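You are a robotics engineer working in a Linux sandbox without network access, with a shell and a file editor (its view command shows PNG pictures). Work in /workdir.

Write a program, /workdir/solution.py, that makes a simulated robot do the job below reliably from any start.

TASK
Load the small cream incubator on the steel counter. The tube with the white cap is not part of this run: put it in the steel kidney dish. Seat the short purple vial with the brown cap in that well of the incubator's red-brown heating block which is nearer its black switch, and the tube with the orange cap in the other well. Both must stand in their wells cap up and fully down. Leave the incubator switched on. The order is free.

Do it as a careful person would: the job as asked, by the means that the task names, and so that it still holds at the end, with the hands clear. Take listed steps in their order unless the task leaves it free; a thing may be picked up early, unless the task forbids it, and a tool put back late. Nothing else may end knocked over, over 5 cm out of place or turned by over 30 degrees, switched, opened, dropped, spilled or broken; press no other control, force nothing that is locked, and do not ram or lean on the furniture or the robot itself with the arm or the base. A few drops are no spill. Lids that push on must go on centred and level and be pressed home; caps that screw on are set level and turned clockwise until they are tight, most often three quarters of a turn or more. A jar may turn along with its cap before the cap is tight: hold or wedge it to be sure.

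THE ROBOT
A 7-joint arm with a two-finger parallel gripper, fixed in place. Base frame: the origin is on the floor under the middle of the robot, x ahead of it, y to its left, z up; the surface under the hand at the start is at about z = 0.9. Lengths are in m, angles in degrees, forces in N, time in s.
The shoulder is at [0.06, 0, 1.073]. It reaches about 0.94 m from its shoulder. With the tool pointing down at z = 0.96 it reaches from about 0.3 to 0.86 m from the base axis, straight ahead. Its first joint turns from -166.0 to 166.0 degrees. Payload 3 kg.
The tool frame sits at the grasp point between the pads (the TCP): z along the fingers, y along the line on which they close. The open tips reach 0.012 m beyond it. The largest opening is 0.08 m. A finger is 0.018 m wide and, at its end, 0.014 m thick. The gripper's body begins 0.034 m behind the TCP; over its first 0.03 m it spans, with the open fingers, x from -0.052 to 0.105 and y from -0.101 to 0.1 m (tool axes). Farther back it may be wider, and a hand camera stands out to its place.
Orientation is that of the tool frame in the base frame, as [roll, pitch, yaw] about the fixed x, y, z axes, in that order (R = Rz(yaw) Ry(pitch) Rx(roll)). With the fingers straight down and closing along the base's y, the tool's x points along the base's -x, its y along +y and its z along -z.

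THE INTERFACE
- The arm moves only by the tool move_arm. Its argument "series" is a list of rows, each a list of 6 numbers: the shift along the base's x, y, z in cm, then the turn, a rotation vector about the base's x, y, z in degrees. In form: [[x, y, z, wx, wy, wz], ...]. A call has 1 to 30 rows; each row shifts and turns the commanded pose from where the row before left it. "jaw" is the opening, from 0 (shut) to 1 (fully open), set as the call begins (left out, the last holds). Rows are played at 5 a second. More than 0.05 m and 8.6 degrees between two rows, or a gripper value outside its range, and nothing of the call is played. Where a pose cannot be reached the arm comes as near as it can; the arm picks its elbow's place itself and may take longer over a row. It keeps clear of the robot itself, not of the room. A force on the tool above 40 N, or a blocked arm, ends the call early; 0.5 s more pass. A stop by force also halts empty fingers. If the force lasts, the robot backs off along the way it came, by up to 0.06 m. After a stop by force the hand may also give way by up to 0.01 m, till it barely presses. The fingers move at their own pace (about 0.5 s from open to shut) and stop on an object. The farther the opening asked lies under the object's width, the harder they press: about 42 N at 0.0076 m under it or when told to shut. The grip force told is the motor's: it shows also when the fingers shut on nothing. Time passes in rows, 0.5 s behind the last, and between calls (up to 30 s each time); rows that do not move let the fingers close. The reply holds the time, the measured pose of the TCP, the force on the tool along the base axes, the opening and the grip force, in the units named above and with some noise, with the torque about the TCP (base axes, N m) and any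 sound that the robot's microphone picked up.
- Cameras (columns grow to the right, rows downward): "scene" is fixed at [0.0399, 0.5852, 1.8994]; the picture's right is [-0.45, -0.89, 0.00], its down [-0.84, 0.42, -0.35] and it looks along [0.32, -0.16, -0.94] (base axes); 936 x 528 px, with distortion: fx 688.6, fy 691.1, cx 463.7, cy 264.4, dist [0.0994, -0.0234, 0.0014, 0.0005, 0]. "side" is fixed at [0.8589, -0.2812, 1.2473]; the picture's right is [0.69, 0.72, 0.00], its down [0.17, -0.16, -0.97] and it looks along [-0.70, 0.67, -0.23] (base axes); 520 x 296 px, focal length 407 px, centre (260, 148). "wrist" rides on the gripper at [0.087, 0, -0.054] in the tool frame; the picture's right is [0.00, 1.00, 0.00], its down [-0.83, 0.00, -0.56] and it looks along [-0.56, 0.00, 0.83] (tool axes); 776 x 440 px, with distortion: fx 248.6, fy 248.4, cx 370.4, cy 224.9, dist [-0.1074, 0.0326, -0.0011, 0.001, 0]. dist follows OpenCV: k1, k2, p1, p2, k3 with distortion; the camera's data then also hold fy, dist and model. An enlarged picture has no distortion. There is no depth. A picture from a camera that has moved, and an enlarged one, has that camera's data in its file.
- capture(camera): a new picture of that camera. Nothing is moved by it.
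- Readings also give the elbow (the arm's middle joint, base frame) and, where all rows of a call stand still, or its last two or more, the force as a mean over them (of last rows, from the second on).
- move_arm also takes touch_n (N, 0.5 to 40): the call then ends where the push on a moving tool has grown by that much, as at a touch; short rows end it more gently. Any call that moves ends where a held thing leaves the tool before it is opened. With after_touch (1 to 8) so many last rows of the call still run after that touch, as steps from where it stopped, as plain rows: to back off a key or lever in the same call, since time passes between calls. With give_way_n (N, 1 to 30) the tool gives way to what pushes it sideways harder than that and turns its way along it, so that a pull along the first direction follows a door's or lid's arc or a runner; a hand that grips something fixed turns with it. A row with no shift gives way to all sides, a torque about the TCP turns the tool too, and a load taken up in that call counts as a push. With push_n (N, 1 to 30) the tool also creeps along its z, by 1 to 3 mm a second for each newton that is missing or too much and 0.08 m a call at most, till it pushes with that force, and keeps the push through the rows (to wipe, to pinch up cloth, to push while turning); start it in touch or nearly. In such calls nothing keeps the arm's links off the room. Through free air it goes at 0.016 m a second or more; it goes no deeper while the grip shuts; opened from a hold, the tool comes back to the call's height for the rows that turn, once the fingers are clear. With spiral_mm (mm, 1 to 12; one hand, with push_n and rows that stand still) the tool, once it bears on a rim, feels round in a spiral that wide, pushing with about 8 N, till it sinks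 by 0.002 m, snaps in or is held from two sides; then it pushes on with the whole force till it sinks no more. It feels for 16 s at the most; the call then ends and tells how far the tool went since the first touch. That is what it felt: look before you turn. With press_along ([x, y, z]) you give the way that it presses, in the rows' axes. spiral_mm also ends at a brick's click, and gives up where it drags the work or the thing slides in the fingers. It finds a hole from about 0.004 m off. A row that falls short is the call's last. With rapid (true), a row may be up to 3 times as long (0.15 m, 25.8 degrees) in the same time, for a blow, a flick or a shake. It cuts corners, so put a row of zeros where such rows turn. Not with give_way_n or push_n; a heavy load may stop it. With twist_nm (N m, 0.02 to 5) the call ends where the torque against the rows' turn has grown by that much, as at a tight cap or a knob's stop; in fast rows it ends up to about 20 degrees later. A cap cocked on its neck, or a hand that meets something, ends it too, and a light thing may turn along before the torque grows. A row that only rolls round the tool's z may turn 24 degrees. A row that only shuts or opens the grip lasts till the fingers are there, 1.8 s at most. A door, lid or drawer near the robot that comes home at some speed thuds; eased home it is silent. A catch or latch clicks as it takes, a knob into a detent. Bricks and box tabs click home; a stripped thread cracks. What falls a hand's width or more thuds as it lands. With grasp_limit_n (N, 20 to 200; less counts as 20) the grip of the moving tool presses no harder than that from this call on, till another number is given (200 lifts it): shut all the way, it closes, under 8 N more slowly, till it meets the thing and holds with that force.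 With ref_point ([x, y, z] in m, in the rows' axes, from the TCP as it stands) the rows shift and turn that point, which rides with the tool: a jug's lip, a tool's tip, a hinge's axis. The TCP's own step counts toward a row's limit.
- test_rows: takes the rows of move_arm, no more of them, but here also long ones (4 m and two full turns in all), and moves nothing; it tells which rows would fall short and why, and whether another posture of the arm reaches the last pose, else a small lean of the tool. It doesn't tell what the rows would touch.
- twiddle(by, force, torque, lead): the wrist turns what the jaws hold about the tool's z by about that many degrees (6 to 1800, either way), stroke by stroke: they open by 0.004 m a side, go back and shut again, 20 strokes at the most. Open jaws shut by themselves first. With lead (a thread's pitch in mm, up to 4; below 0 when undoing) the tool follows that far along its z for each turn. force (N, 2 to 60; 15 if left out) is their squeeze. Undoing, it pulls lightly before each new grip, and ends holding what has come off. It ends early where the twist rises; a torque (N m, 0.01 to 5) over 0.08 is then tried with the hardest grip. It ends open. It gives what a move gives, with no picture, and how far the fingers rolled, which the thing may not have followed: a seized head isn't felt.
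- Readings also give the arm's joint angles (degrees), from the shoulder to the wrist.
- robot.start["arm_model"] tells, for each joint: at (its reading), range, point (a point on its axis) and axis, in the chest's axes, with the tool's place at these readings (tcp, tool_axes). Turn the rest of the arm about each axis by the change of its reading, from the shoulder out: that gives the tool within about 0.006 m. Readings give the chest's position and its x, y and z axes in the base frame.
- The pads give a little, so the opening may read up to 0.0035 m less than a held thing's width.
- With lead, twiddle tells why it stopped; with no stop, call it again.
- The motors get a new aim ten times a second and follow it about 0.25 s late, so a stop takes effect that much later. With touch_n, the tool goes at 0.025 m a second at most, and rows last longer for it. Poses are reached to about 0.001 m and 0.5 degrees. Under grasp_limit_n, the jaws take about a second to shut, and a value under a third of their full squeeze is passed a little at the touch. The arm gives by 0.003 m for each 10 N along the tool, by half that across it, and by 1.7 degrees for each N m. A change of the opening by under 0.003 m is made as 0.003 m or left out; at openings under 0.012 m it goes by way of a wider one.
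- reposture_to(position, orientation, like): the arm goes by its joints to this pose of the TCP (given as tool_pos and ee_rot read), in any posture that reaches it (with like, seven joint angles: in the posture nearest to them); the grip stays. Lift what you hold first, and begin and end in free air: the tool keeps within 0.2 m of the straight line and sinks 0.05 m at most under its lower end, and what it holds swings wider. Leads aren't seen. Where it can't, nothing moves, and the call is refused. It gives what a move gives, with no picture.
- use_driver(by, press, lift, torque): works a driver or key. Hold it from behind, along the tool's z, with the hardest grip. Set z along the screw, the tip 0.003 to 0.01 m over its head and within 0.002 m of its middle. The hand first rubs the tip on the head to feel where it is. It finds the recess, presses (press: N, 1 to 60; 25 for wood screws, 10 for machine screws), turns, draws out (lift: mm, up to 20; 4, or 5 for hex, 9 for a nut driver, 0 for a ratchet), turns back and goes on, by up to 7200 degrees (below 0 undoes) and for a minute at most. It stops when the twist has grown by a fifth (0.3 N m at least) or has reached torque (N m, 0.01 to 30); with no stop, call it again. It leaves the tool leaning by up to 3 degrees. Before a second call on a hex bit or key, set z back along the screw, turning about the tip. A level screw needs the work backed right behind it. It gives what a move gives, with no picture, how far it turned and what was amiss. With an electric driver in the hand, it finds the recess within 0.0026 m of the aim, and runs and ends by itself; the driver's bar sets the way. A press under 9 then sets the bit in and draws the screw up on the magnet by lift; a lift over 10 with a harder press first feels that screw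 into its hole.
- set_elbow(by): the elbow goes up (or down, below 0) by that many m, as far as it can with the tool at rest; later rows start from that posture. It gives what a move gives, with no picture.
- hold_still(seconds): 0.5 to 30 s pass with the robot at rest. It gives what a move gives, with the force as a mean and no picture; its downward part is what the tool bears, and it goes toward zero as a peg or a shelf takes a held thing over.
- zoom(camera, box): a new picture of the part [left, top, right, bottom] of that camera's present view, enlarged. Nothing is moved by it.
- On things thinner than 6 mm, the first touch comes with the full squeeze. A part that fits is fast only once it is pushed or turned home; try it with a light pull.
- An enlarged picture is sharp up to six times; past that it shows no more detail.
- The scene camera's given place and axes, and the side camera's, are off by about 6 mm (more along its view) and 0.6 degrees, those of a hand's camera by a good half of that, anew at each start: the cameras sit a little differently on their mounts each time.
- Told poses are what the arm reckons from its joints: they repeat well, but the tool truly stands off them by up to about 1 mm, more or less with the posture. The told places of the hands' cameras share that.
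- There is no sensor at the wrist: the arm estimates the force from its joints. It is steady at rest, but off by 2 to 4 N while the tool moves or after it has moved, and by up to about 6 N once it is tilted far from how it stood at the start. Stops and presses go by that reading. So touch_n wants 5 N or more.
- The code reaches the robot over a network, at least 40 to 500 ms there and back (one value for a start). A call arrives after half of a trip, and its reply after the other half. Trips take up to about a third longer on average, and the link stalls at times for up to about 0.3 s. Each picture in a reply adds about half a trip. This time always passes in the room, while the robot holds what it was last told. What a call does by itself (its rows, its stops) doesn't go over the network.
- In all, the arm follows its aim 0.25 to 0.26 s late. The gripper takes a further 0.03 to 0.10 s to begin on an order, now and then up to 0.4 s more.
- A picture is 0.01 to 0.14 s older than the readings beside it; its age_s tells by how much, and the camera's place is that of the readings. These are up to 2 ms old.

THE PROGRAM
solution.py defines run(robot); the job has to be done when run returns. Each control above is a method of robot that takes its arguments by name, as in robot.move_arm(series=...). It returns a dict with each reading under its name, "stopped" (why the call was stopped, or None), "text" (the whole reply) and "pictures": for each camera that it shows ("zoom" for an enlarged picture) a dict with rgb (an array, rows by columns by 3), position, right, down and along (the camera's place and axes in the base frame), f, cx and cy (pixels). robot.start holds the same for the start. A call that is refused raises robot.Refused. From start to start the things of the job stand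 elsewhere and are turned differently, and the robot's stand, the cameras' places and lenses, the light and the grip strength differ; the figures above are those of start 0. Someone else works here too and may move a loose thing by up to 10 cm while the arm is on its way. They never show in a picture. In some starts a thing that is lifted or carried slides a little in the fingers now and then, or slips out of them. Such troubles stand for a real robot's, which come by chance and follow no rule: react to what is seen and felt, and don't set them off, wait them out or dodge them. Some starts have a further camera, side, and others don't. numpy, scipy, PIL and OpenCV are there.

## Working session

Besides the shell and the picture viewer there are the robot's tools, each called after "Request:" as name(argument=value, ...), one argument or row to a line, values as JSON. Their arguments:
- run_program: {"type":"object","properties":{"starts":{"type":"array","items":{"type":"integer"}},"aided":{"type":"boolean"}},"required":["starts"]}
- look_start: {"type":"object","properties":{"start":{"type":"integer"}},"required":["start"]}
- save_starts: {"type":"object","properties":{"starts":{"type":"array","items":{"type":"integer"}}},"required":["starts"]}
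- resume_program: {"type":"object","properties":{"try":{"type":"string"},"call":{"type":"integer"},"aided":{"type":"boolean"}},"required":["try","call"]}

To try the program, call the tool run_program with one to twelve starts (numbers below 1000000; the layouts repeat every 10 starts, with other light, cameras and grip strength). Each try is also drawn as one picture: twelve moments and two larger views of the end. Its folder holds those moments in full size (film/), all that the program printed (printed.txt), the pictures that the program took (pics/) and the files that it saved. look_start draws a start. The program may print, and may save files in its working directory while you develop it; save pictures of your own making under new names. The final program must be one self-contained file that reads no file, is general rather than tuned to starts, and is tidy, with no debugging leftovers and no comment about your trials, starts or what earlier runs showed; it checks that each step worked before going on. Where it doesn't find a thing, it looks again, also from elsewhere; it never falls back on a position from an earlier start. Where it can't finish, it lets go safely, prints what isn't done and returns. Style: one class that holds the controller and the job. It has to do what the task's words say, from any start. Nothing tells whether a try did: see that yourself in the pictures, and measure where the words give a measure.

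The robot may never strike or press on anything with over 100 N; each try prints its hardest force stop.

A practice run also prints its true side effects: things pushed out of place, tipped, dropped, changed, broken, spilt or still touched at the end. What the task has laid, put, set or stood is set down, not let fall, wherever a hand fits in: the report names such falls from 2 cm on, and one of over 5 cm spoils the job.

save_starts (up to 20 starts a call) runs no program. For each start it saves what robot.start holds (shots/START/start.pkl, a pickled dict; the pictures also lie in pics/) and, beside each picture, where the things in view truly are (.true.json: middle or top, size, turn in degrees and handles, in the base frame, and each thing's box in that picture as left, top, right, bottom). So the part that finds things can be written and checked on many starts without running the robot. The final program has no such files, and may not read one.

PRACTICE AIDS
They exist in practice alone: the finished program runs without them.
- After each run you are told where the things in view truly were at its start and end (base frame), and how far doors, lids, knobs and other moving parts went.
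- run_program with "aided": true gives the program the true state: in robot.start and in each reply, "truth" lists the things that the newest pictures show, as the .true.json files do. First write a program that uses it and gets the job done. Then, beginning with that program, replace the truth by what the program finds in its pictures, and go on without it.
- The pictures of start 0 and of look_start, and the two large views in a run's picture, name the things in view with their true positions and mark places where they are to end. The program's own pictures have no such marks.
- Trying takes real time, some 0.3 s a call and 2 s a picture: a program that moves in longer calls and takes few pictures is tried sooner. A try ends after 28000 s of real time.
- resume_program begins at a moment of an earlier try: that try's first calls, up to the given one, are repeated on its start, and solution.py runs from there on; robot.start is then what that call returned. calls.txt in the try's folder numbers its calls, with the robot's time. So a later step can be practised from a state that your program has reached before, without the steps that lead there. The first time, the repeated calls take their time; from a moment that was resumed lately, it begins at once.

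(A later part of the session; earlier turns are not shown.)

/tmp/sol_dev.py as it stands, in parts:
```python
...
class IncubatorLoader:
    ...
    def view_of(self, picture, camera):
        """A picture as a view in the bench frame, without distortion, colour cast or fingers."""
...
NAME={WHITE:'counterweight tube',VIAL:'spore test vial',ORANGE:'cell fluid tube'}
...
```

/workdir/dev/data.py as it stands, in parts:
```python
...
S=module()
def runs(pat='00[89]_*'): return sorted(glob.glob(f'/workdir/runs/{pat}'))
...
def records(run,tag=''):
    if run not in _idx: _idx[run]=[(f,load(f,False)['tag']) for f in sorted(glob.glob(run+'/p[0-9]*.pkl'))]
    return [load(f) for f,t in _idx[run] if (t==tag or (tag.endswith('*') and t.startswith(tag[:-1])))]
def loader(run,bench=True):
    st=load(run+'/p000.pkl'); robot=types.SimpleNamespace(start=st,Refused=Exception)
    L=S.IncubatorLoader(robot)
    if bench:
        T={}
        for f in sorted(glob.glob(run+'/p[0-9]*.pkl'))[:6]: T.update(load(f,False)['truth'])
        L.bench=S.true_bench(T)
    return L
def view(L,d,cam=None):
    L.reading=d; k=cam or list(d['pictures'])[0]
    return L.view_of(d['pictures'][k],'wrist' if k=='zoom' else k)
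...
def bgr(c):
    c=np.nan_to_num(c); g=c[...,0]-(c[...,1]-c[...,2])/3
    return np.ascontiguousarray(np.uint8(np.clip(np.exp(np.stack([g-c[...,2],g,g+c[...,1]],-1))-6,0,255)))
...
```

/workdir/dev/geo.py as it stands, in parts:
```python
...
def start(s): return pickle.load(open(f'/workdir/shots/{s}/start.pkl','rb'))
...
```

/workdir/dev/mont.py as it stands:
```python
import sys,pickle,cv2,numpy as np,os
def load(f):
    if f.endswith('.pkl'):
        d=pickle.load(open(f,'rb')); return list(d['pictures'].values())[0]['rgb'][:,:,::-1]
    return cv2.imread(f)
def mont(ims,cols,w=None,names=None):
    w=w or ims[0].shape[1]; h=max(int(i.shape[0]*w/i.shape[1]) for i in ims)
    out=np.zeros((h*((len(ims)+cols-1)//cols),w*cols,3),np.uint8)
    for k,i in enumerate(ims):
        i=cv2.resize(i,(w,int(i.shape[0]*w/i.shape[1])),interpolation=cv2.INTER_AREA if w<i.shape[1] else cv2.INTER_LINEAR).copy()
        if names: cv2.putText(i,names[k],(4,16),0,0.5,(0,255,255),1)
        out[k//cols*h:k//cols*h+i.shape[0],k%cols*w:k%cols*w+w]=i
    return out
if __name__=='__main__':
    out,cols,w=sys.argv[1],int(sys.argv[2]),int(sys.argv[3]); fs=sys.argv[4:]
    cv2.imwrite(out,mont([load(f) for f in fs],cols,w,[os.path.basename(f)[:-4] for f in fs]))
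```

```bash
cd /workdir && cat src/arm.py src/eye.py
```

```text
class IncubatorLoader:
    def __init__(self, robot):
        self.robot = robot
        self.reading = robot.start
        self.bench = Pose(np.array([0.0, 0.0, 0.9]), np.eye(3))
        self.hand_body = np.vstack([box_points(low, high) for low, high in HAND])
        self.mount_error = np.zeros(6)  # of the wrist camera: shift, then turn, in its own axes
        self.dish = None  # x, y, yaw
        self.lies = {}  # where each rod was last seen
        self.held = None  # the rod in the fingers
        self.grip = None  # its lie in the tool frame
        self.tints = {}

    # ---------------------------------------------------------------- the arm

    @property
    def hand(self):
        axes = Rotation.from_euler("xyz", self.reading["ee_rot"], degrees=True).as_matrix()
        return Pose(self.to_bench(self.reading["tool_pos"]), self.bench.axes.T @ axes)

    @property
    def gap(self):
        return self.reading["finger_gap"]

    @property
    def shoulder(self):
        model = self.robot.start["arm_model"]
        return self.to_bench(np.add(self.robot.start["chest position"], model["point"][0]))

    def to_bench(self, point):
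        return (np.asarray(point, float) - self.bench.position) @ self.bench.axes

    def rows(self, poses, start=None):
        """The rows that lead the hand through these poses."""
        poses = [start or self.hand, *poses]
        return [[*(100 * self.bench.axes @ (b.position - a.position)).tolist(),
                 *(self.bench.axes @ turn_between(a.axes, b.axes)).tolist()] for a, b in zip(poses, poses[1:])]

    def play(self, rows, **options):
        """Play rows; tell whether a touch ended them. Any other stop is a setback."""
        for first in range(0, len(rows), 30):
            self.reading = self.robot.move_arm(series=rows[first:first + 30], **options)
            stop = self.reading["stopped"]
            if self.held and self.gap < 0.008:
                rod, self.held = self.held, None
                self.lies[rod] = self.lie_in_bench(self.grip)
                raise Setback(f"the {rod.name} slipped out of the fingers")
            if stop and "as was asked" in stop:
                return True
            if stop:
                raise Setback(stop)
        return False

    def move(self, position, axes=None, **options):
        """Move the hand on a straight line; tell whether a touch ended it."""
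        row = np.array(self.rows([Pose(np.asarray(position), self.hand.axes if axes is None else axes)])[0])
        count = int(max(np.linalg.norm(row[:3]) / 2, np.linalg.norm(row[3:]) / 8)) + 1
        return self.play([(row / count).tolist()] * count, **options)

    def rise(self, height):
        self.move(self.hand.position + height * UP)

    def set_gap(self, gap):
        self.play([[0.0] * 6] * 2, jaw=float(np.clip(gap / FULL_GAP, 0, 1)), grasp_limit_n=GRIP_FORCE)

    def in_reach(self, poses):
        kept = np.unique(np.linspace(0, len(poses) - 1, 30).round().astype(int))
        try:
            return not self.robot.test_rows(series=self.rows([poses[i] for i in kept])).get("would fall short")
        except self.robot.Refused:
            return False

    def posture(self, pose):
        """A pose as x, y, z, yaw and lean, with the yaw counted within the wrist's range."""
        back = -pose.axes[:, 2]
        lean = unit(np.cross(UP, back)) * np.degrees(np.arccos(np.clip(back[2], -1, 1)))
        middle = heading(pose.position - self.shoulder) + 45
        yaw = heading((rotation(-lean) @ pose.axes @ DOWN)[:, 0])
        return np.array([*pose.position, middle + (yaw - middle + 180) % 360 - 180, *lean[:2]])

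    def effort(self, pose):
        """How awkward a pose is for the arm, in degrees of turning; infinite if it is out of the question."""
        goal, now = self.posture(pose), self.posture(self.hand)
        home = self.shoulder - pose.position
        roll = abs(goal[3] - heading(-home) - 45)
        lean = np.linalg.norm(goal[4:])
        back = -pose.axes[:, 2]
        outward = 1 - unit(back[:2]) @ unit(home[:2])
        wrist = 0.207 * back + 0.088 * unit(home - (home @ back) * back)
        stretch = np.linalg.norm(wrist - home)
        if roll > 140 or lean > 58 or stretch > 0.715 or lean * outward > 45:
            return np.inf
        return (0.3 * np.linalg.norm(goal[3:] - now[3:]) + lean * (0.5 + outward)
                + 2 * max(0, roll - 110) + 3000 * max(0, stretch - 0.695))

    # ---------------------------------------------------------------- keeping clear

    def height_map(self, margin, without=()):
        """The height of what stands on the counter, grown sideways by the margin."""
        heights = np.zeros(MAP_SHAPE, np.float32)
        outlines = [(box_points((x0, y0, 0), (x1, y1, 0), 9), top) for x0, x1, y0, y1, top in FURNITURE]
        if self.dish is not None and "dish" not in without:
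            outlines.append((dish_rim(self.dish), DISH_RIM))
        for rod, lie in self.lies.items():
            if rod is not self.held and rod not in without:
                points = along(rod, lie)
                ring = rod.cap_radius * np.array([rotation(a * UP)[0] for a in range(0, 360, 30)])
                outlines.append(((points[:, None] + ring).reshape(-1, 3),
                                 points[:, 2].max() + rod.cap_radius * np.linalg.norm(lie.axis[:2])))
        for points, top in sorted(outlines, key=lambda outline: outline[1]):
            cells = np.int32(np.round((points[:, :2] - MAP_CORNER) / MAP_CELL))
            cv2.fillPoly(heights, [cv2.convexHull(cells) if top != DISH_RIM else cells], float(top))
        size = 2 * round(margin / MAP_CELL) + 1
        return cv2.dilate(heights, cv2.getStructuringElement(cv2.MORPH_ELLIPSE, (size, size)))

    @staticmethod
    def height_at(heights, points):
        cells = np.clip(np.round((points[..., :2] - MAP_CORNER) / MAP_CELL), 0, np.array(MAP_SHAPE[::-1]) - 1)
        return heights[cells[..., 1].astype(int), cells[..., 0].astype(int)]

    def hand_points(self, gap, with_load=False):
        parts = [self.hand_body, *finger_points(gap)]
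        if with_load and self.held:
            ring = self.held.cap_radius * np.array([[0, 1, 0], [0, -1, 0], *np.cross(self.grip.axis, [[0, 1, 0], [0, -1, 0]])])
            parts.append((along(self.held, self.grip)[:, None] + ring).reshape(-1, 3))
        return np.vstack(parts)

    def clearance(self, heights, points, pose):
        """How far these points of the hand are above what stands under them."""
        placed = pose.position + points @ pose.axes.T
        return np.min(placed[:, 2] - self.height_at(heights, placed))

    def route(self, postures, heights, points):
        """Poses through these postures, raised as far as the hand and its load need."""
        path = [postures[0]]
        for a, b in zip(postures, postures[1:]):
            count = int(max(np.linalg.norm((b - a)[:3]) / 0.02, (abs(b[3] - a[3]) + np.linalg.norm((b - a)[4:])) / 8)) + 1
            path += list(np.linspace(a, b, count + 1)[1:])
        poses = [Pose(p[:3], hand_axes(*p[3:])) for p in path]
        needed = np.array([p.position[2] + max(0, 0.010 - self.clearance(heights, points, p)) for p in poses])
        steps = np.abs(np.arange(len(poses))[:, None] - np.arange(len(poses)))
        raised = np.array([p.position[2] < z for p, z in zip(poses, needed)])
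        levels = np.max(needed - 0.02 * np.where(raised, np.maximum(steps - 1, 0), steps), axis=1)
        climb = np.arange(path[0][2], levels[0], 0.02)[1:]
        return [Pose(np.array([*p.position[:2], z]), p.axes)
                for p, z in [*((poses[0], z) for z in climb), *zip(poses, levels)]]

    def travel(self, goal, then=None):
        """Go to a pose, or as low over it as is clear, on a low route that the arm can follow.

        Tells whether there was such a route; `then` is a further pose that has to be in reach from there.
        """
        heights, points = self.height_map(0.012), self.hand_points(self.gap, with_load=True)
        start, end = self.posture(self.hand), self.posture(goal)
        leaning = min(np.linalg.norm(start[4:]), np.linalg.norm(end[4:])) > 20
        plans = [] if leaning and np.linalg.norm((end - start)[3:]) > 30 else [[start, end]]
        for x, y in [start[:2], end[:2], (-0.2, -0.1), (-0.12, -0.04)]:
            upright = [np.array([x, y, (start[2] + end[2]) / 2, yaw, 0, 0]) for yaw in (start[3], end[3])]
            plans += [[start, upright[0], end], [start, upright[1], end], [start, *upright, end]]
        ceiling = max(start[2], end[2], 0.25) + 0.03
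        routes = [self.route(plan, heights, points) for plan in plans]
        routes = [r for r in routes if max(p.position[2] for p in r) < ceiling]
        routes.sort(key=lambda r: sum(0.1 + p.position[2] for p in r))
        for poses in routes[:4]:
            if self.in_reach(poses + ([then] if then else [])):
                self.play([row for row in self.rows(poses) if np.abs(row).max() > 1e-4] or [[0.0] * 6])
                return True
        return False

    def travel_to_any(self, poses, above=0.0):
        """Go to this height above the first of the poses that can be reached, and return that pose."""
        for pose in poses[:8]:
            if self.travel(Pose(pose.position + above * UP, pose.axes), pose if above else None):
                return pose
        return None

    def lie_in_bench(self, grip):
        return Lie(self.hand.position + self.hand.axes @ grip.foot, self.hand.axes @ grip.axis)

    # ---------------------------------------------------------------- pictures

    def view_of(self, picture, camera):
        """A picture as a view in the bench frame, without distortion, colour cast or fingers."""
        colour, focal = colour_of(picture["rgb"]), picture["f"]
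        if camera not in self.tints:
            self.tints[camera] = np.median(colour.reshape(-1, 3), axis=0) * np.float32([0, 1, 1])
        colour -= self.tints[camera]
        centre = np.array([picture["cx"], picture["cy"]])
        if "dist" in picture:
            lens = np.array([[focal, 0, centre[0]], [0, picture["fy"], centre[1]], [0, 0, 1]])
            ideal = np.array([[focal, 0, centre[0]], [0, focal, centre[1]], [0, 0, 1]])
            colour = sample(colour, cv2.initUndistortRectifyMap(
                lens, np.asarray(picture["dist"], float), None, ideal, colour.shape[1::-1], cv2.CV_32FC2)[0])
        axes = self.bench.axes.T @ np.column_stack([picture["right"], picture["down"], picture["along"]])
        view = View(colour, self.to_bench(picture["position"]), axes, focal, centre)
        if camera == "wrist":
            view = remount(view, self.mount_error)
            for finger in finger_points(self.gap + 0.003):
                pixels = project(view, self.hand.position + finger @ self.hand.axes.T)
                cv2.fillConvexPoly(colour, cv2.convexHull(np.int32(pixels)), [np.nan] * 3)
        return view

    def capture(self, camera="wrist"):
        return self.view_of(self.robot.capture(camera=camera)["pictures"][camera], camera)

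    def close_up(self, points, margin=0.015):
        """An enlarged wrist view of what lies around these points."""
        start = self.robot.start
        picture = start["pictures"]["wrist"]
        tool = Rotation.from_euler("xyz", start["ee_rot"], degrees=True).as_matrix()
        corners = (points[:, None] + box_points([-margin] * 3, [margin] * 3, 1)).reshape(-1, 3)
        as_at_start = start["tool_pos"] + (corners - self.hand.position) @ self.hand.axes @ tool.T
        seen = (as_at_start - picture["position"]) @ np.column_stack([picture["right"], picture["down"], picture["along"]])
        flat = np.clip(seen[:, :2] / np.maximum(seen[:, 2:], 0.01), -1.6, 1.6)
        lens = np.array([[picture["f"], 0, picture["cx"]], [0, picture["f"], picture["cy"]], [0, 0, 1]])
        pixels = cv2.projectPoints(np.c_[flat, np.ones(len(flat))], np.zeros(3), np.zeros(3), lens,
                                   np.asarray(picture.get("dist", np.zeros(5)), float))[0][:, 0]
        size = np.array(picture["rgb"].shape[1::-1])
        span = size * np.clip(np.max(np.ptp(pixels, axis=0) / size), 0.2, 1)
        low = np.clip((pixels.min(0) + pixels.max(0) - span) / 2, 0, size - span)
        reply = self.robot.zoom(camera="wrist", box=[int(edge) for edge in (*low, *(low + span))])
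        return self.view_of(reply["pictures"]["zoom"], "wrist")

    def look_at(self, point, distance, yaws=range(-60, 200, 30), leans=(0, 20)):
        """Aim the wrist camera at a point from above, past the fingers; tell whether that was possible."""
        in_tool = np.array([0.087, 0, -0.054]) + distance * unit([-0.35, 0, 1])
        tip_home = unit(np.cross(UP, self.shoulder - point))[:2]
        poses = [Pose(point - axes @ in_tool, axes)
                 for axes in (hand_axes(yaw, *(lean * tip_home)) for yaw in yaws for lean in leans)]
        heights, points = self.height_map(0.016), self.hand_points(self.gap, with_load=True)
        poses = [p for p in poses if self.effort(p) < np.inf and self.clearance(heights, points, p) > -0.03]
        return self.travel_to_any(sorted(poses, key=self.effort)) is not None
```

```bash
cd /workdir && cat src/job.py
```

```text
    # ---------------------------------------------------------------- picking and placing

    def holds(self, lie, grip, gap, without, extra_effort=0.0):
        """Hand poses that join a rod's lie on the bench to its lie in the fingers: (effort, pose), clear ones only."""
        def frame(axis, side):
            side = unit(side - (side @ axis) * axis)
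            return np.column_stack([axis, side, np.cross(axis, side)])

        upright = abs(lie.axis[2]) > 0.8
        level = frame(lie.axis, np.array([0.0, 1.0, 0.0]) if upright else np.cross(UP, lie.axis))
        in_tool = frame(grip.axis, np.array([0.0, 1.0, 0.0]))
        maps = [self.height_map(margin, without) for margin in (0.002, 0.006, 0.012)]
        points = self.hand_points(gap)
        found = []
        for roll in range(0, 360, 10 if upright else 180):
            axes = rotation(roll * lie.axis) @ level @ in_tool.T
            pose = Pose(lie.foot - axes @ grip.foot, axes)
            effort = self.effort(pose) + extra_effort
            if effort < np.inf:
                tight = [self.clearance(heights, points, pose) < -0.002 for heights in maps]
                if not tight[0]:
                    found.append((effort + 40 * sum(tight), pose))
        return found

    def grasps(self, rod):
        """Ways to take a rod where it is, best first: (pose, grip, opening)."""
        lie = self.lies[rod]
        slant = unit([-1, 0, -1])
        station = rod.length - (0.006 if rod is VIAL else 0.026)
        endwise = Lie(np.array([0, 0, rod.length - 0.006]), -UP)
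        aslant = Lie(0.008 * unit([-1, 0, 1]) - station * slant, slant)
        middle = 0.044 if rod is VIAL else rod.length / 2
        across = [Lie(np.array([-side * middle, 0, 0.0055]), np.array([side, 0.0, 0.0])) for side in (1, -1)]
        if lie.axis[2] > 0.8:
            grips = [(endwise, 0), (aslant, 100)] if rod.well else [(aslant, 0)]
        else:
            grips = [(aslant, 0)] * bool(rod.well) + [(grip, 300) for grip in across]
        without = (rod, "dish") if self.in_dish(rod) else (rod,)
        openings = [(0.021, 0)] if self.in_dish(rod) else [(0.036, 0), (0.024, 60)]
        found = [(effort, pose, grip, gap) for grip, penalty in grips for gap, extra in openings
                 for effort, pose in self.holds(lie, grip, gap, without, penalty + extra)]
        return [entry[1:] for entry in sorted(found, key=lambda entry: entry[0])]

    def pick(self, rod):
        """Take a rod, looking at it again from right above until it is where the hand expects it."""
        for _ in range(5):
            grasps = self.grasps(rod)
            if grasps and self.gap > grasps[0][2] + 0.005:
                self.set_gap(grasps[0][2])
            pose = self.travel_to_any([grasp[0] for grasp in grasps], above=0.055)
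            if pose is None:
                raise Setback(f"no way to take the {rod.name}")
            _, grip, gap = next(grasp for grasp in grasps if grasp[0] is pose)
            if abs(self.gap - gap) > 0.003:
                self.set_gap(gap)
            expected = along(rod, self.lies[rod])
            if not self.spot(rod):
                raise Setback(f"the {rod.name} is no longer where it was")
            shift = along(rod, self.lies[rod]) - expected
            if np.abs(shift).max() < 0.002:
                break
        else:
            raise Setback(f"the {rod.name} does not lie still")
        target = pose.position + shift.mean(0)
        self.move([*target[:2], self.hand.position[2]], pose.axes)
        self.move(target, pose.axes, touch_n=TOUCH_FORCE + 2)
        if self.hand.position[2] > target[2] + 0.004:
            raise Setback(f"the fingers met something above the {rod.name}")
        self.set_gap(0)
        if not 0.009 < self.gap < 0.020:
            raise Setback(f"the fingers did not close on the {rod.name}")
        self.held, self.grip = rod, grip
        self.rise(0.02)

    def hover(self, goal, above, gap, without):
        """Bring the held rod to this height above a goal lie, going by how it is seen to sit in the fingers."""
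        for _ in range(5):
            found = sorted(self.holds(goal, self.grip, gap, without), key=lambda entry: entry[0])
            pose = self.travel_to_any([entry[1] for entry in found], above)
            if pose is None:
                return None
            expected = along(self.held, self.grip)
            self.see_grip()
            if np.abs(along(self.held, self.grip) - expected).max() < 0.002:
                break
        return Pose(goal.foot - pose.axes @ self.grip.foot, pose.axes)

    def lower(self, pose):
        """Lower the held rod onto a pose until it touches; tell how far above the pose that was."""
        self.move([*pose.position[:2], self.hand.position[2]], pose.axes)
        touched = self.move(pose.position - 0.006 * UP, pose.axes, touch_n=TOUCH_FORCE)
        return self.hand.position[2] - pose.position[2] if touched else 0.0

    def release(self, gap):
        rod, self.held = self.held, None
        self.lies[rod] = self.lie_in_bench(self.grip)
        self.set_gap(gap)
        self.rise(0.055)

    def put_in_dish(self):
        rod = self.held
        for _ in range(4):
            if not self.spot_dish():
                self.find_dish()
            dish = self.dish
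            lies = [Lie(dish_channel(dish) + (DISH_FLOOR + rod.radius) * UP - rod.length / 2 * axis, axis)
                    for axis in (rotation(dish[2] * UP)[:, 0] * side for side in (1, -1))]
            lies.sort(key=lambda lie: min([e for e, _ in self.holds(lie, self.grip, self.gap, ("dish",))] + [np.inf]))
            pose = self.hover(lies[0], 0.055, self.gap, ("dish",))
            if pose is None:
                return False
            if not self.spot_dish() or np.abs(dish_rim(self.dish) - dish_rim(dish)).max() > 0.003:
                continue
            if self.lower(pose) < 0.008:
                self.release(self.gap + 0.004)
                return True
            self.rise(0.05)
        return False

    def put_in_well(self):
        rod = self.held
        for forward, sideways in [(0, 0), (0, 0), (3, 0), (-3, 0), (0, 3), (0, -3), (6, 0), (-6, 0)]:
            pose = self.hover(Lie(np.array([*rod.well, WELL_FLOOR]), UP), 0.042, 0.030, ())
            if pose is None:
                return False
            side = pose.axes[:, 1]
            nudge = 0.001 * (forward * np.cross(side, UP) + sideways * side)
            if self.lower(Pose(pose.position + nudge, pose.axes)) < 0.014:
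                self.release(0.032)
                return True
            self.rise(0.012)
        return False

    def set_aside(self):
        """Set the held rod down on a free patch of the counter, so that it can be taken anew."""
        rod = self.held
        heights = self.height_map(0.035)
        spots = sorted(LAY_BY, key=lambda spot: self.height_at(heights, box_points(
            (spot[0] - 0.04, spot[1], 0), (spot[0] + 0.04, spot[1], 0))).sum())
        for x, y in spots:
            lying = [Lie(np.array([x, y, rod.cap_radius]) - rod.length / 2 * axis, axis)
                     for axis in (rotation(yaw * UP)[:, 0] for yaw in (180, 225, 270))]
            for lie in [Lie(np.array([x, y, 0.0]), UP)] * (rod is VIAL) + lying:
                pose = self.hover(lie, 0.04, 0.030, ())
                if pose:
                    self.lower(pose)
                    self.release(0.030)
                    return
        raise Setback(f"no place to set the {rod.name} down")

    # ---------------------------------------------------------------- the job

    def in_dish(self, rod):
        if self.dish is None or rod not in self.lies:
            return False
        rim = np.float32(dish_rim(self.dish)[:, :2])
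        return all(point[2] < DISH_RIM and cv2.pointPolygonTest(rim, point[:2].tolist(), False) > 0
                   for point in along(rod, self.lies[rod], 3))

    def is_home(self, rod):
        if rod is self.held or rod not in self.lies:
            return False
        if rod.well is None:
            return self.in_dish(rod)
        foot, axis = self.lies[rod]
        return axis[2] > 0.94 and np.abs(foot[:2] - rod.well).max() < 0.009 and foot[2] < WELL_FLOOR + 0.005

    def deliver(self, rod):
        """Get a rod to its place, taking it anew after a setback; tell whether it is seen to be there."""
        for _ in range(8):
            try:
                if self.held is None:
                    if not self.find(rod):
                        return False
                    if self.is_home(rod):
                        return True
                    self.pick(rod)
                self.see_grip()
                if not (self.put_in_well() if rod.well else self.put_in_dish()):
                    self.set_aside()
            except Setback as setback:
                print(f"Setback: {setback}.")
                self.recover()
        return False

    def recover(self):
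        try:
            if self.held is None and self.gap < 0.021:
                self.set_gap(0.021)
            self.rise(0.02 if self.held else 0.05)
        except Setback as setback:
            print(f"Setback: {setback}.")

    def switch_on(self):
        """Press the rocker's I end until the display shows a reading."""
        for force in (12, 16, 22, 28):
            if self.display_lit():
                return True
            self.set_gap(0)
            poses = [Pose(SWITCH_ON_END + 0.012 * UP, hand_axes(yaw)) for yaw in (90, 75, 105)]
            pose = self.travel_to_any(poses, above=0.018)
            if pose:
                self.move(pose.position + 0.014 * UP, pose.axes)
                self.move(pose.position - 0.012 * UP, pose.axes, touch_n=force)
                self.rise(0.03)
        return self.display_lit()

    def run(self):
        self.find_bench()
        self.survey()
        self.deliver(WHITE)
        self.switch_on()
        self.deliver(VIAL)
        self.deliver(ORANGE)
        self.look_at(np.array([-0.1, -0.1, 0.0]), 0.36)


def run(robot):
    IncubatorLoader(robot).run()
```

```bash
cd /workdir && cat dev/aid.py dev/data.py; ls runs shots; ls runs/009_start20 | head -50
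```

```text
# ======================= dev harness =======================
import pickle, json, os, time, traceback
NAME={WHITE:'counterweight tube',VIAL:'spore test vial',ORANGE:'cell fluid tube'}
class Spy:
    def __init__(s,robot):
        s.state=lambda:{}; s.r=robot; s.start=robot.start; s.Refused=robot.Refused; s.truth={}; s.fresh=set(); s.n=0; s.last=robot.start; s.tag=''; s.f=open('log.txt','w'); s.note(robot.start); s.calls=0
        s.dump(robot.start,'start')
    def log(s,*a): print(f"[{s.calls}] {s.last['clock']:.1f}",*a,file=s.f,flush=True)
    def note(s,r):
        s.fresh=set()
        for t in r.get('truth') or []: s.truth[t['name']]=t; s.fresh.add(t['name'])
    def dump(s,r,kind):
        pics={k:{**v,'rgb':cv2.imencode('.png',v['rgb'])[1]} for k,v in r['pictures'].items()}
        d=dict(pictures=pics,truth=dict(s.truth),fresh=s.fresh,tag=s.tag,kind=kind,state=s.state(),**{k:s.last[k] for k in ('tool_pos','ee_rot','finger_gap','clock')})
        if kind=='start': d.update({k:r[k] for k in ('arm_model','chest position')})
        pickle.dump(d,open(f'p{s.n:03d}.pkl','wb')); s.n+=1
    def __getattr__(s,name):
        def call(**k):
            r=getattr(s.r,name)(**k); s.note(r); s.calls+=1
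            if 'tool_pos' in r: s.last=r
            if name in('capture','zoom'): s.dump(r,name); s.log(f'   pic p{s.n-1:03d}',name,s.tag)
            elif name=='test_rows':
                if r.get('would fall short'): s.log('   short',str(r['would fall short'])[:200])
            else:
                L=s.loader; L.reading=r; p=L.posture(L.hand)
                s.log(name,len(k.get('series',[])),{a:round(b,3) for a,b in k.items() if a!='series' and a!='grasp_limit_n'},np.round(p[:3]*1000,1),np.round(p[3:]).astype(int),'gap',r['finger_gap'],'q',[round(q) for q in r['joint angles']],(r['stopped'] or '')[:60],r.get('heard',''))
            return r
        return call
def true_bench(T):
    wl=np.array(T['incubator left well']['top']); wr=np.array(T['incubator right well']['top'])
    B=rotation((T['incubator left well']['yaw']+90)*UP); O=(wl+wr)/2-0.021*B[:,0]; O[2]=0.9
    return Pose(O,B)
def true_lie(L,rod,T):
    t=T[NAME[rod]]; c=L.to_bench(t['centre']); ti=np.radians(t['tilt']); az=np.radians(t['yaw']-90)
    a=L.bench.axes.T@np.array([np.cos(az)*np.sin(ti),np.sin(az)*np.sin(ti),np.cos(ti)])
    return Lie(c-a*rod.length/2,a)
class Aided(IncubatorLoader):
    def snap(s,tag,points=None,**k):
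        s.robot.tag=tag
        return s.capture() if points is None else s.close_up(points,**k)
    def update(s):
        T=s.robot.truth
        for rod in RODS:
            if NAME[rod] in T and rod is not s.held:
                l=true_lie(s,rod,T)
                if l.axis[2]>0.99: l=Lie(l.foot,UP)
                s.lies[rod]=l
        if 'kidney dish' in T:
            D=T['kidney dish']; s.dish=np.array([*s.to_bench(D['centre'])[:2],D['yaw']-heading(s.bench.axes[:,0])])
    def find_bench(s):
        s.bench=true_bench(s.robot.truth); s.update()
        box=box_points((-.07,-.07,.048),(.07,.07,.048),1)
        for yaws,leans,D in (([0],[0,20],0.22),([100],[0,20],0.17),([180],[20,30],0.2),([50],[35],0.2)):
            s.robot.log('look',yaws,s.look_at(np.array([0,0,.048]),D,yaws,leans)); s.snap('inc'); s.snap('incz',box,margin=0.005)
    def survey(s):
        for p in ([-0.15,-0.04,0],[-0.2,-0.3,0]):
            s.robot.log('look',s.look_at(np.array(p,float),0.34)); s.snap('survey'); s.snap('surveyz',np.array([p],float),margin=0.13)
        s.update()
    def find(s,rod):
        mid=along(rod,s.lies[rod]).mean(0); s.look_at(mid,0.2); s.snap('find '+NAME[rod]); s.update(); s.snap('findz '+NAME[rod],along(rod,s.lies[rod]),margin=0.03); return True
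    def spot(s,rod):
        s.snap('spot '+NAME[rod],along(rod,s.lies[rod])); s.update(); return True
    def spot_dish(s):
        s.snap('dish'); s.update(); return True
    def see_grip(s):
        s.snap('grip '+NAME[s.held],along(s.held,s.lie_in_bench(s.grip)),margin=0.012); t=s.robot.truth[NAME[s.held]]
        c=(s.to_bench(t['centre'])-s.hand.position)@s.hand.axes; c[1]=0
        old=s.lie_in_bench(s.grip).axis; best=None
        for a in np.arange(-40,40,0.5):
            ax=rotation([0,a,0])@s.grip.axis; e=abs(np.degrees(np.arccos(abs((s.hand.axes@ax)[2])))-t['tilt'])+0.05*abs(a)
            if best is None or e<best[0]: best=e,ax
        s.grip=Lie(c-best[1]*s.held.length/2,best[1])
    def display_lit(s):
        s.look_at(np.array([-.03,0,.048]),0.17); s.snap('display',box_points((-.06,-.06,.048),(0,.06,.048),1),margin=0.005)
        return s.robot.truth['incubator switch']['now']>5
def run(robot):
    spy=Spy(robot); L=Aided(spy); spy.loader=L
    spy.state=lambda:dict(held=L.held and L.held.name,grip=L.grip and tuple(L.grip),lies={r.name:tuple(l) for r,l in L.lies.items()},dish=L.dish,bench=tuple(L.bench),mount=L.mount_error)
    L.run()
import sys,glob,pickle,types,os,importlib.util
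import numpy as np,cv2
sys.path.insert(0,'/workdir/dev')
from mont import mont
np.set_printoptions(suppress=True,linewidth=170,precision=2)
def module(parts=('head','geo_fn','arm','eye','job')):
    src=''.join(open(f'/workdir/src/{p}.py').read() for p in parts)+open('/workdir/dev/aid.py').read()
    open('/tmp/sol_dev.py','w').write(src)
    spec=importlib.util.spec_from_file_location('sol_dev','/tmp/sol_dev.py'); m=importlib.util.module_from_spec(spec); spec.loader.exec_module(m); return m
S=module()
def runs(pat='00[89]_*'): return sorted(glob.glob(f'/workdir/runs/{pat}'))
def load(f,pics=True):
    d=pickle.load(open(f,'rb')); d['file']=f
    if pics:
        for p in d['pictures'].values(): p['rgb']=cv2.imdecode(p['rgb'],1)
    return d
_idx={}
def records(run,tag=''):
    if run not in _idx: _idx[run]=[(f,load(f,False)['tag']) for f in sorted(glob.glob(run+'/p[0-9]*.pkl'))]
    return [load(f) for f,t in _idx[run] if (t==tag or (tag.endswith('*') and t.startswith(tag[:-1])))]
def loader(run,bench=True):
    st=load(run+'/p000.pkl'); robot=types.SimpleNamespace(start=st,Refused=Exception)
    L=S.IncubatorLoader(robot)
    if bench:
        T={}
        for f in sorted(glob.glob(run+'/p[0-9]*.pkl'))[:6]: T.update(load(f,False)['truth'])
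        L.bench=S.true_bench(T)
    return L
def view(L,d,cam=None):
    L.reading=d; k=cam or list(d['pictures'])[0]
    return L.view_of(d['pictures'][k],'wrist' if k=='zoom' else k)
def draw(v,segs=None,pts=None,col=(0,255,0),im=None):
    im=bgr(v.colour) if im is None else im
    if segs is not None:
        for a,b in np.clip(np.nan_to_num(segs),-5000,5000): cv2.line(im,tuple(np.int32(a*16)),tuple(np.int32(b*16)),col,1,cv2.LINE_AA,4)
    if pts is not None:
        for a in np.clip(np.nan_to_num(pts),-5000,5000): cv2.circle(im,tuple(np.int32(a*16)),20,col,-1,cv2.LINE_AA,4)
    return im

def bgr(c):
    c=np.nan_to_num(c); g=c[...,0]-(c[...,1]-c[...,2])/3
    return np.ascontiguousarray(np.uint8(np.clip(np.exp(np.stack([g-c[...,2],g,g+c[...,1]],-1))-6,0,255)))
_cal={}
def calibrated(r,sub=(0,1,2,3)):
    L=loader(r); L.view_of(L.robot.start['pictures']['wrist'],'wrist'); vs=[view(L,d) for d in records(r,'incz')]
    p,q=S.fit(S.display_outline,[0]*10,[.01,.01,.004,2]+[.0035]*3+[.35]*3,[vs[i] for i in sub],[.012,.008,.006,.004,.003,.002,.001,.001],darker=True,with_mount=True)
    L.mount_error=p[4:]; L.p=p; L.q=q; return L
runs:
002_start2
003_start2
004_start4
005_start4
006_start0
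006_start1
006_start10
006_start11
006_start2
006_start3
006_start4
006_start5
006_start6
006_start7
006_start8
006_start9
007_start9
008_start9
009_start20
009_start21
009_start22
009_start23
009_start24
009_start25
009_start26
009_start27
009_start28

shots:
0
1
10
11
12
13
14
15
16
17
18
19
2
3
4
5
6
7
8
9
calls.txt
film
film.png
log.txt
p000.pkl
p001.pkl
p002.pkl
p003.pkl
p004.pkl
p005.pkl
p006.pkl
p007.pkl
p008.pkl
p009.pkl
p010.pkl
p011.pkl
p012.pkl
p013.pkl
p014.pkl
p015.pkl
p016.pkl
p017.pkl
p018.pkl
p019.pkl
p020.pkl
p021.pkl
p022.pkl
p023.pkl
p024.pkl
p025.pkl
p026.pkl
p027.pkl
p028.pkl
p029.pkl
p030.pkl
p031.pkl
p032.pkl
p033.pkl
p034.pkl
p035.pkl
p036.pkl
p037.pkl
pics
printed.txt
solution.py
```

View /workdir/start0/pics/000_scene.png

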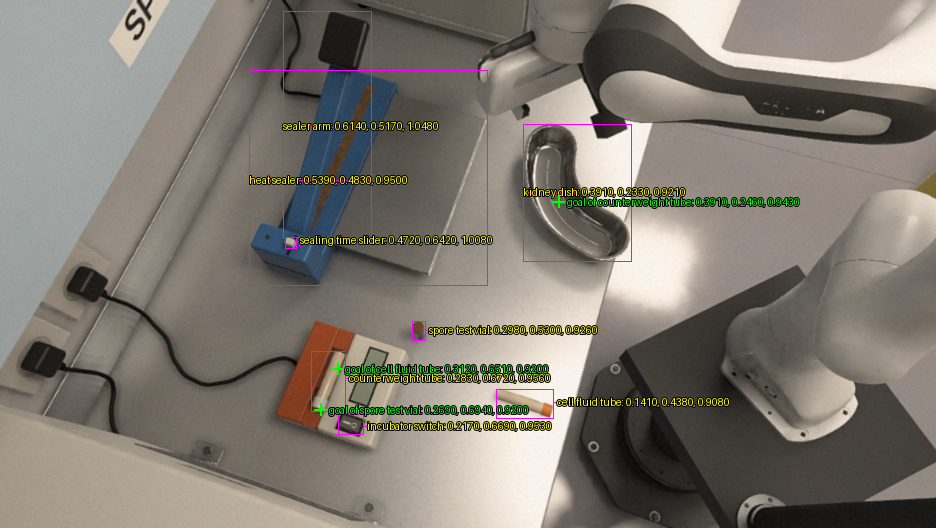

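```bash
cd /workdir && cat dev/mont.py dev/c3.py dev/c4.py; ls shots/0 shots/0/pics; python - <<'E'
import json
print(json.dumps(json.load(open('shots/0/pics/000_scene.true.json')))[:3000] if __import__('os').path.exists('shots/0/pics/000_scene.true.json') else 'no')
E
```

```text
import sys,pickle,cv2,numpy as np,os
def load(f):
    if f.endswith('.pkl'):
        d=pickle.load(open(f,'rb')); return list(d['pictures'].values())[0]['rgb'][:,:,::-1]
    return cv2.imread(f)
def mont(ims,cols,w=None,names=None):
    w=w or ims[0].shape[1]; h=max(int(i.shape[0]*w/i.shape[1]) for i in ims)
    out=np.zeros((h*((len(ims)+cols-1)//cols),w*cols,3),np.uint8)
    for k,i in enumerate(ims):
        i=cv2.resize(i,(w,int(i.shape[0]*w/i.shape[1])),interpolation=cv2.INTER_AREA if w<i.shape[1] else cv2.INTER_LINEAR).copy()
        if names: cv2.putText(i,names[k],(4,16),0,0.5,(0,255,255),1)
        out[k//cols*h:k//cols*h+i.shape[0],k%cols*w:k%cols*w+w]=i
    return out
if __name__=='__main__':
    out,cols,w=sys.argv[1],int(sys.argv[2]),int(sys.argv[3]); fs=sys.argv[4:]
    cv2.imwrite(out,mont([load(f) for f in fs],cols,w,[os.path.basename(f)[:-4] for f in fs]))
from data import *
def med(v,P): return np.nanmedian(S.sample(v.colour,S.project(v,P)).reshape(-1,3),0)
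rows={}
for r in runs():
    L=calibrated(r); rows.setdefault('tint',[]).append(L.tints['wrist'])
    v=view(L,records(r,'incz')[0])
    for n,b in dict(cream=(-.012,.005,-.06,.06,.048),block=(.04,.065,-.06,.06,.048),disp=(-.04,-.025,-.05,.015,.049),frame=(-.047,-.046,-.05,.015,.049),counter=(-.05,.05,-.11,-.09,0)).items():
        rows.setdefault(n,[]).append(med(v,S.box_points((b[0],b[2],b[4]),(b[1],b[3],b[4]),.002)))
    for rod in S.RODS:
        for tag in ('spot ','findz ','grip '):
            for i in ((0,-1) if tag!='spot ' and rod is not S.ORANGE else (0,) if tag!='grip ' else (0,1)):
                ds=records(r,tag+S.NAME[rod])
                if not ds: continue
                d=ds[i]; v=view(L,d); l=S.true_lie(L,rod,d['truth'])
                if tag=='grip ': l=L.lie_in_bench(S.Lie(*d['state']['grip']))
                if r[-2:] in('22','26','23') and (i or rod is S.ORANGE): continue
                lo=.012 if (tag=='findz ' and i and rod is S.VIAL) else 0
                b=l.foot+np.linspace(.004,.028 if rod is not S.VIAL else .012,20)[:,None]*l.axis; c=l.foot+np.linspace(rod.length-.008,rod.length-.003,20)[:,None]*l.axis
                rows.setdefault(f'{rod.cap} body {tag}{i}',[]).append(med(v,b)); rows.setdefault(f'{rod.cap} cap {tag}{i}',[]).append(med(v,c))
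for k,a in rows.items(): a=np.array(a); print(f'{k:24s}',np.nanmedian(a,0),np.nanmin(a,0),np.nanmax(a,0))
from data import *
acc=[];ims=[]
for r in runs():
    L=calibrated(r)
    for tag,i in (('surveyz',1),('surveyz',0),('findz counterweight tube',-1),('dish',1)):
        try: d=records(r,tag)[i]
        except IndexError: continue
        v=view(L,d); D=d['truth']['kidney dish']
        c=L.to_bench(D['centre']); yaw=D['yaw']-S.heading(L.bench.axes[:,0])
        g=S.level_grid(np.array([0,0,.042]),0.14,0.00035)@S.rotation(yaw*S.UP).T+[*c[:2],0]
        a=S.sample(v.colour,S.project(v,g))[200:600]
        if tag=='dish' or (tag.startswith('findz') and len(ims)<6): ims.append(bgr(a))
        if tag=='surveyz':
            gx=cv2.Sobel(a[...,0].copy(),-1,1,0); gy=cv2.Sobel(a[...,0].copy(),-1,0,1); acc.append(np.minimum(np.hypot(gx,gy),.3))
m=np.nanmean(acc,0); m=np.uint8(np.clip(np.nan_to_num(m)/.3*255,0,255)); m=cv2.resize(cv2.cvtColor(m,8),None,fx=2,fy=2)
def rim(R,w,A,y0):
    t=np.radians(np.linspace(-A,A,25)); e=np.radians(np.linspace(0,180,11)[1:-1])
    d=np.c_[np.sin(t),-np.cos(t)]; C=np.array([0,y0+R]); end=C+R*d[-1]+w*np.c_[np.sin(t[-1]+e),-np.cos(t[-1]+e)]
    return np.vstack([C+(R+w)*d,end,C+(R-w)*d[::-1],(end*[-1,1])[::-1]])
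for p in rim(.118,.0405,45.5,-.0175): cv2.circle(m,(int((p[0]+.14)/.000175),int((p[1]+.07)/.000175)),2,(0,0,255),-1)
cv2.imwrite('v/a.png',np.vstack([m[:,:1600],mont(ims[:12],4,400)]))
shots/0:
pics
start.pkl

shots/0/pics:
000_scene.json
000_scene.png
000_scene.true.json
000_side.json
000_side.png
000_side.true.json
000_wrist.json
000_wrist.png
000_wrist.true.json
{"time_s": 0.0, "things": [{"name": "counterweight tube", "centre": [0.283, 0.672, 0.956], "size": [0.017, 0.016, 0.08], "yaw": -135.0, "tilt": 90, "foot_top_z": [0.948, 0.964], "box": [311, 351, 345, 411]}, {"name": "kidney dish", "centre": [0.391, 0.233, 0.921], "size": [0.25, 0.115, 0.042], "yaw": 178.0, "tilt": 0, "foot_top_z": [0.9, 0.942], "box": [523, 124, 631, 261]}, {"name": "spore test vial", "centre": [0.298, 0.53, 0.926], "size": [0.016, 0.016, 0.052], "yaw": 121.0, "tilt": 0, "foot_top_z": [0.9, 0.952], "box": [412, 321, 425, 340]}, {"name": "incubator left well", "top": [0.269, 0.694, 0.92], "size": [0.022, 0.022], "yaw": -45.0}, {"name": "cell fluid tube", "centre": [0.141, 0.438, 0.908], "size": [0.017, 0.016, 0.08], "yaw": -45.0, "tilt": 90, "foot_top_z": [0.9, 0.916], "box": [496, 389, 553, 418]}, {"name": "incubator right well", "top": [0.312, 0.651, 0.92], "size": [0.022, 0.022], "yaw": -45.0}, {"name": "incubator switch", "centre": [0.217, 0.669, 0.953], "handles": [[0.216, 0.669, 0.958]], "moves": "turns", "axis": [-0.71, 0.71, 0.0], "pivot": [0.217, 0.67, 0.951], "now": -12.0, "shut_open": [-12.0, 12.0], "box": [338, 414, 363, 434]}, {"name": "sealer arm", "centre": [0.614, 0.517, 1.048], "handles": [[0.672, 0.46, 1.112]], "moves": "turns", "axis": [0.71, 0.71, 0.0], "pivot": [0.484, 0.647, 0.97], "now": -24.0, "shut_open": [-24.0, 0.0], "box": [283, 11, 371, 237]}, {"name": "heat sealer",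 "centre": [0.539, 0.483, 0.95], "size": [0.36, 0.245, 0.1], "yaw": -45.0, "tilt": 0, "foot_top_z": [0.9, 1.0], "box": [249, 70, 487, 285]}, {"name": "sealing time slider", "centre": [0.472, 0.642, 1.008], "handles": [[0.472, 0.642, 1.009]], "moves": "slides", "axis": [0.71, -0.71, 0.0], "now": 0.012, "shut_open": [0.0, 0.024], "box": [285, 237, 296, 248]}]}
```

```bash
cd /workdir && cat > dev/m1.py <<'E'
from data import *
ims=[]
for r in runs()[:8]:
    L=loader(r); L.view_of(L.robot.start['pictures']['wrist'],'wrist')
    for rod in S.RODS:
        ds=records(r,'findz '+S.NAME[rod])
        ims.append(bgr(view(L,ds[0]).colour) if ds else np.zeros((443,776,3),np.uint8))
cv2.imwrite('v/a.png',mont(ims,4,480))
E
PYTHONPATH=dev python dev/m1.py
```

```text
Traceback (most recent call last):
  File "/workdir/dev/m1.py", line 1, in <module>
    from data import *
  File "/workdir/dev/data.py", line 2, in <module>
    import numpy as np,cv2
ModuleNotFoundError: No module named 'cv2'
```

View /workdir/v/a.png

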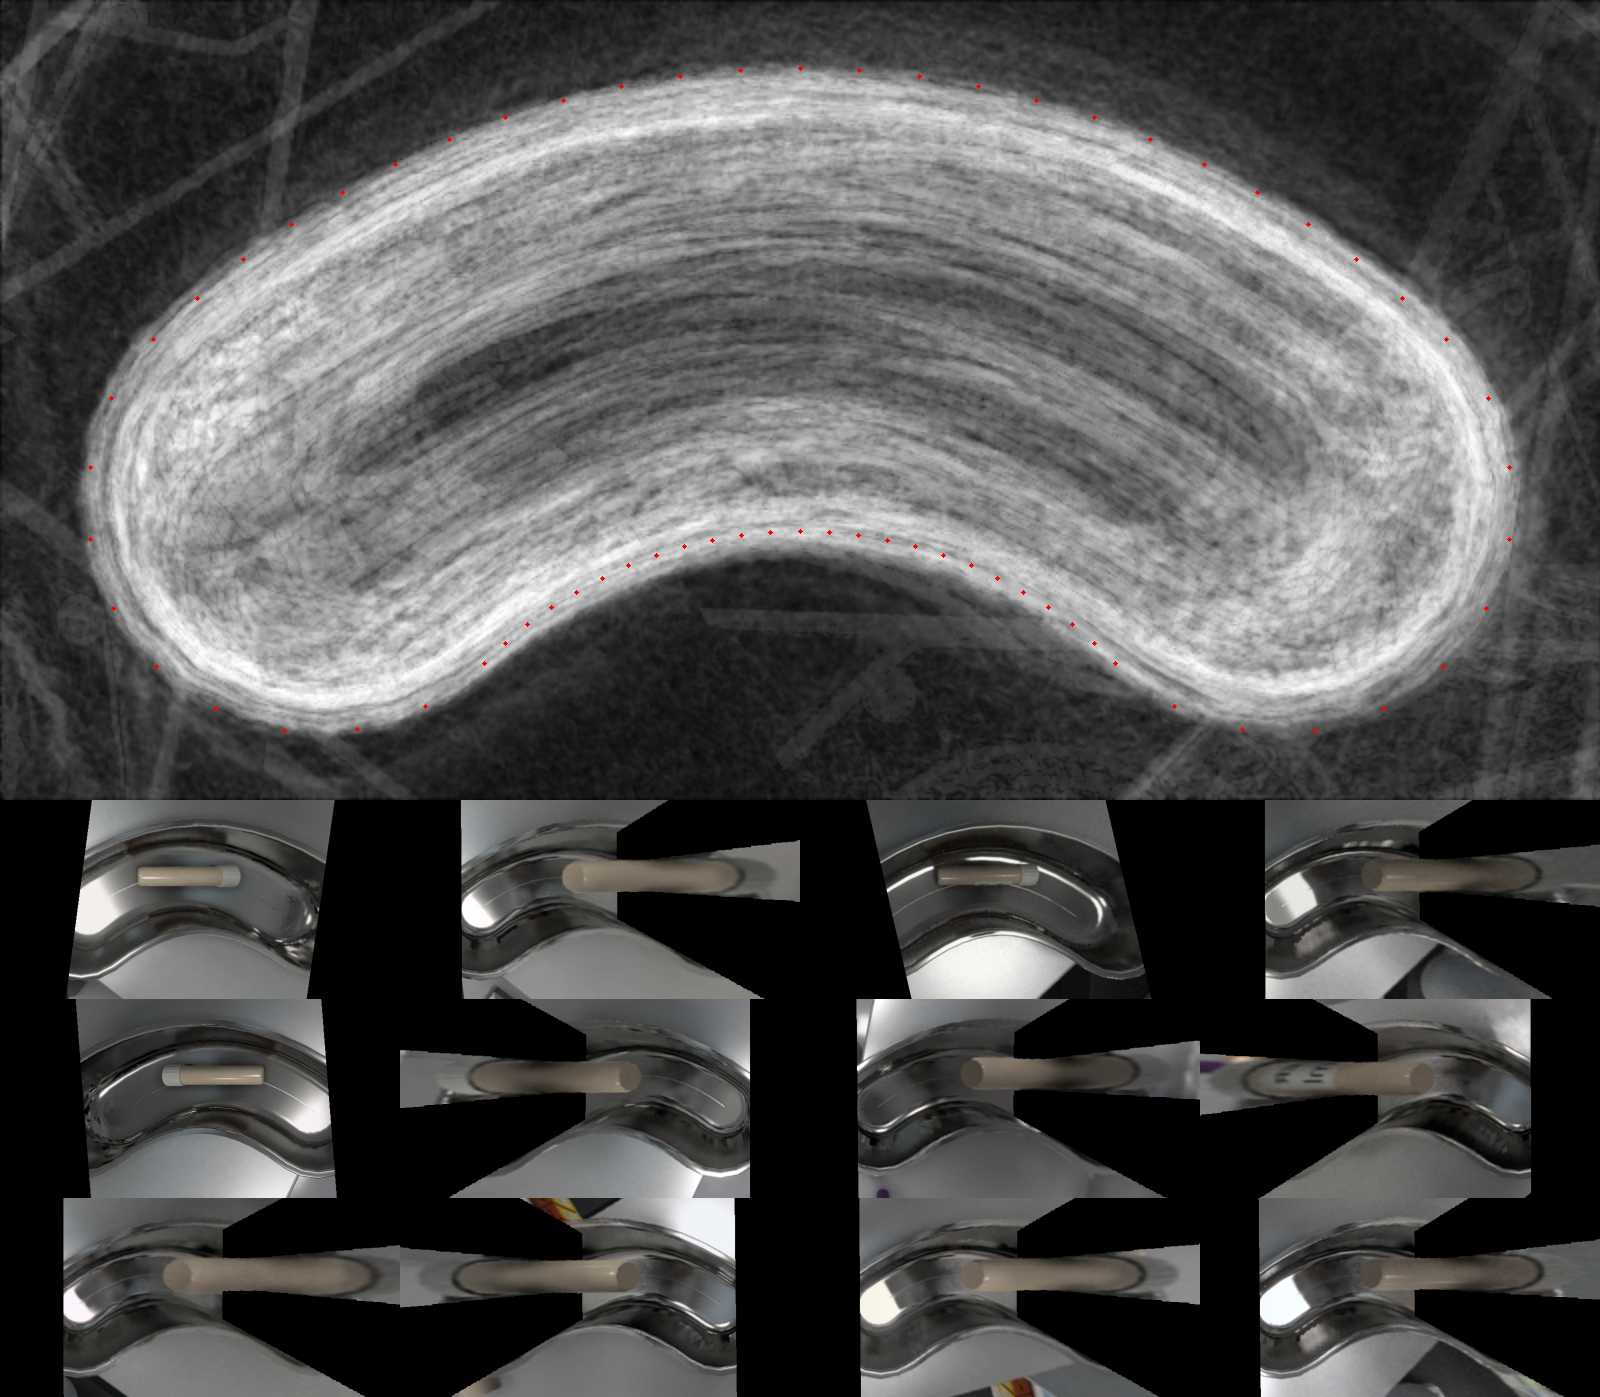

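```bash
cd /workdir && python dev/m1.py
```

```text
(no output)
```

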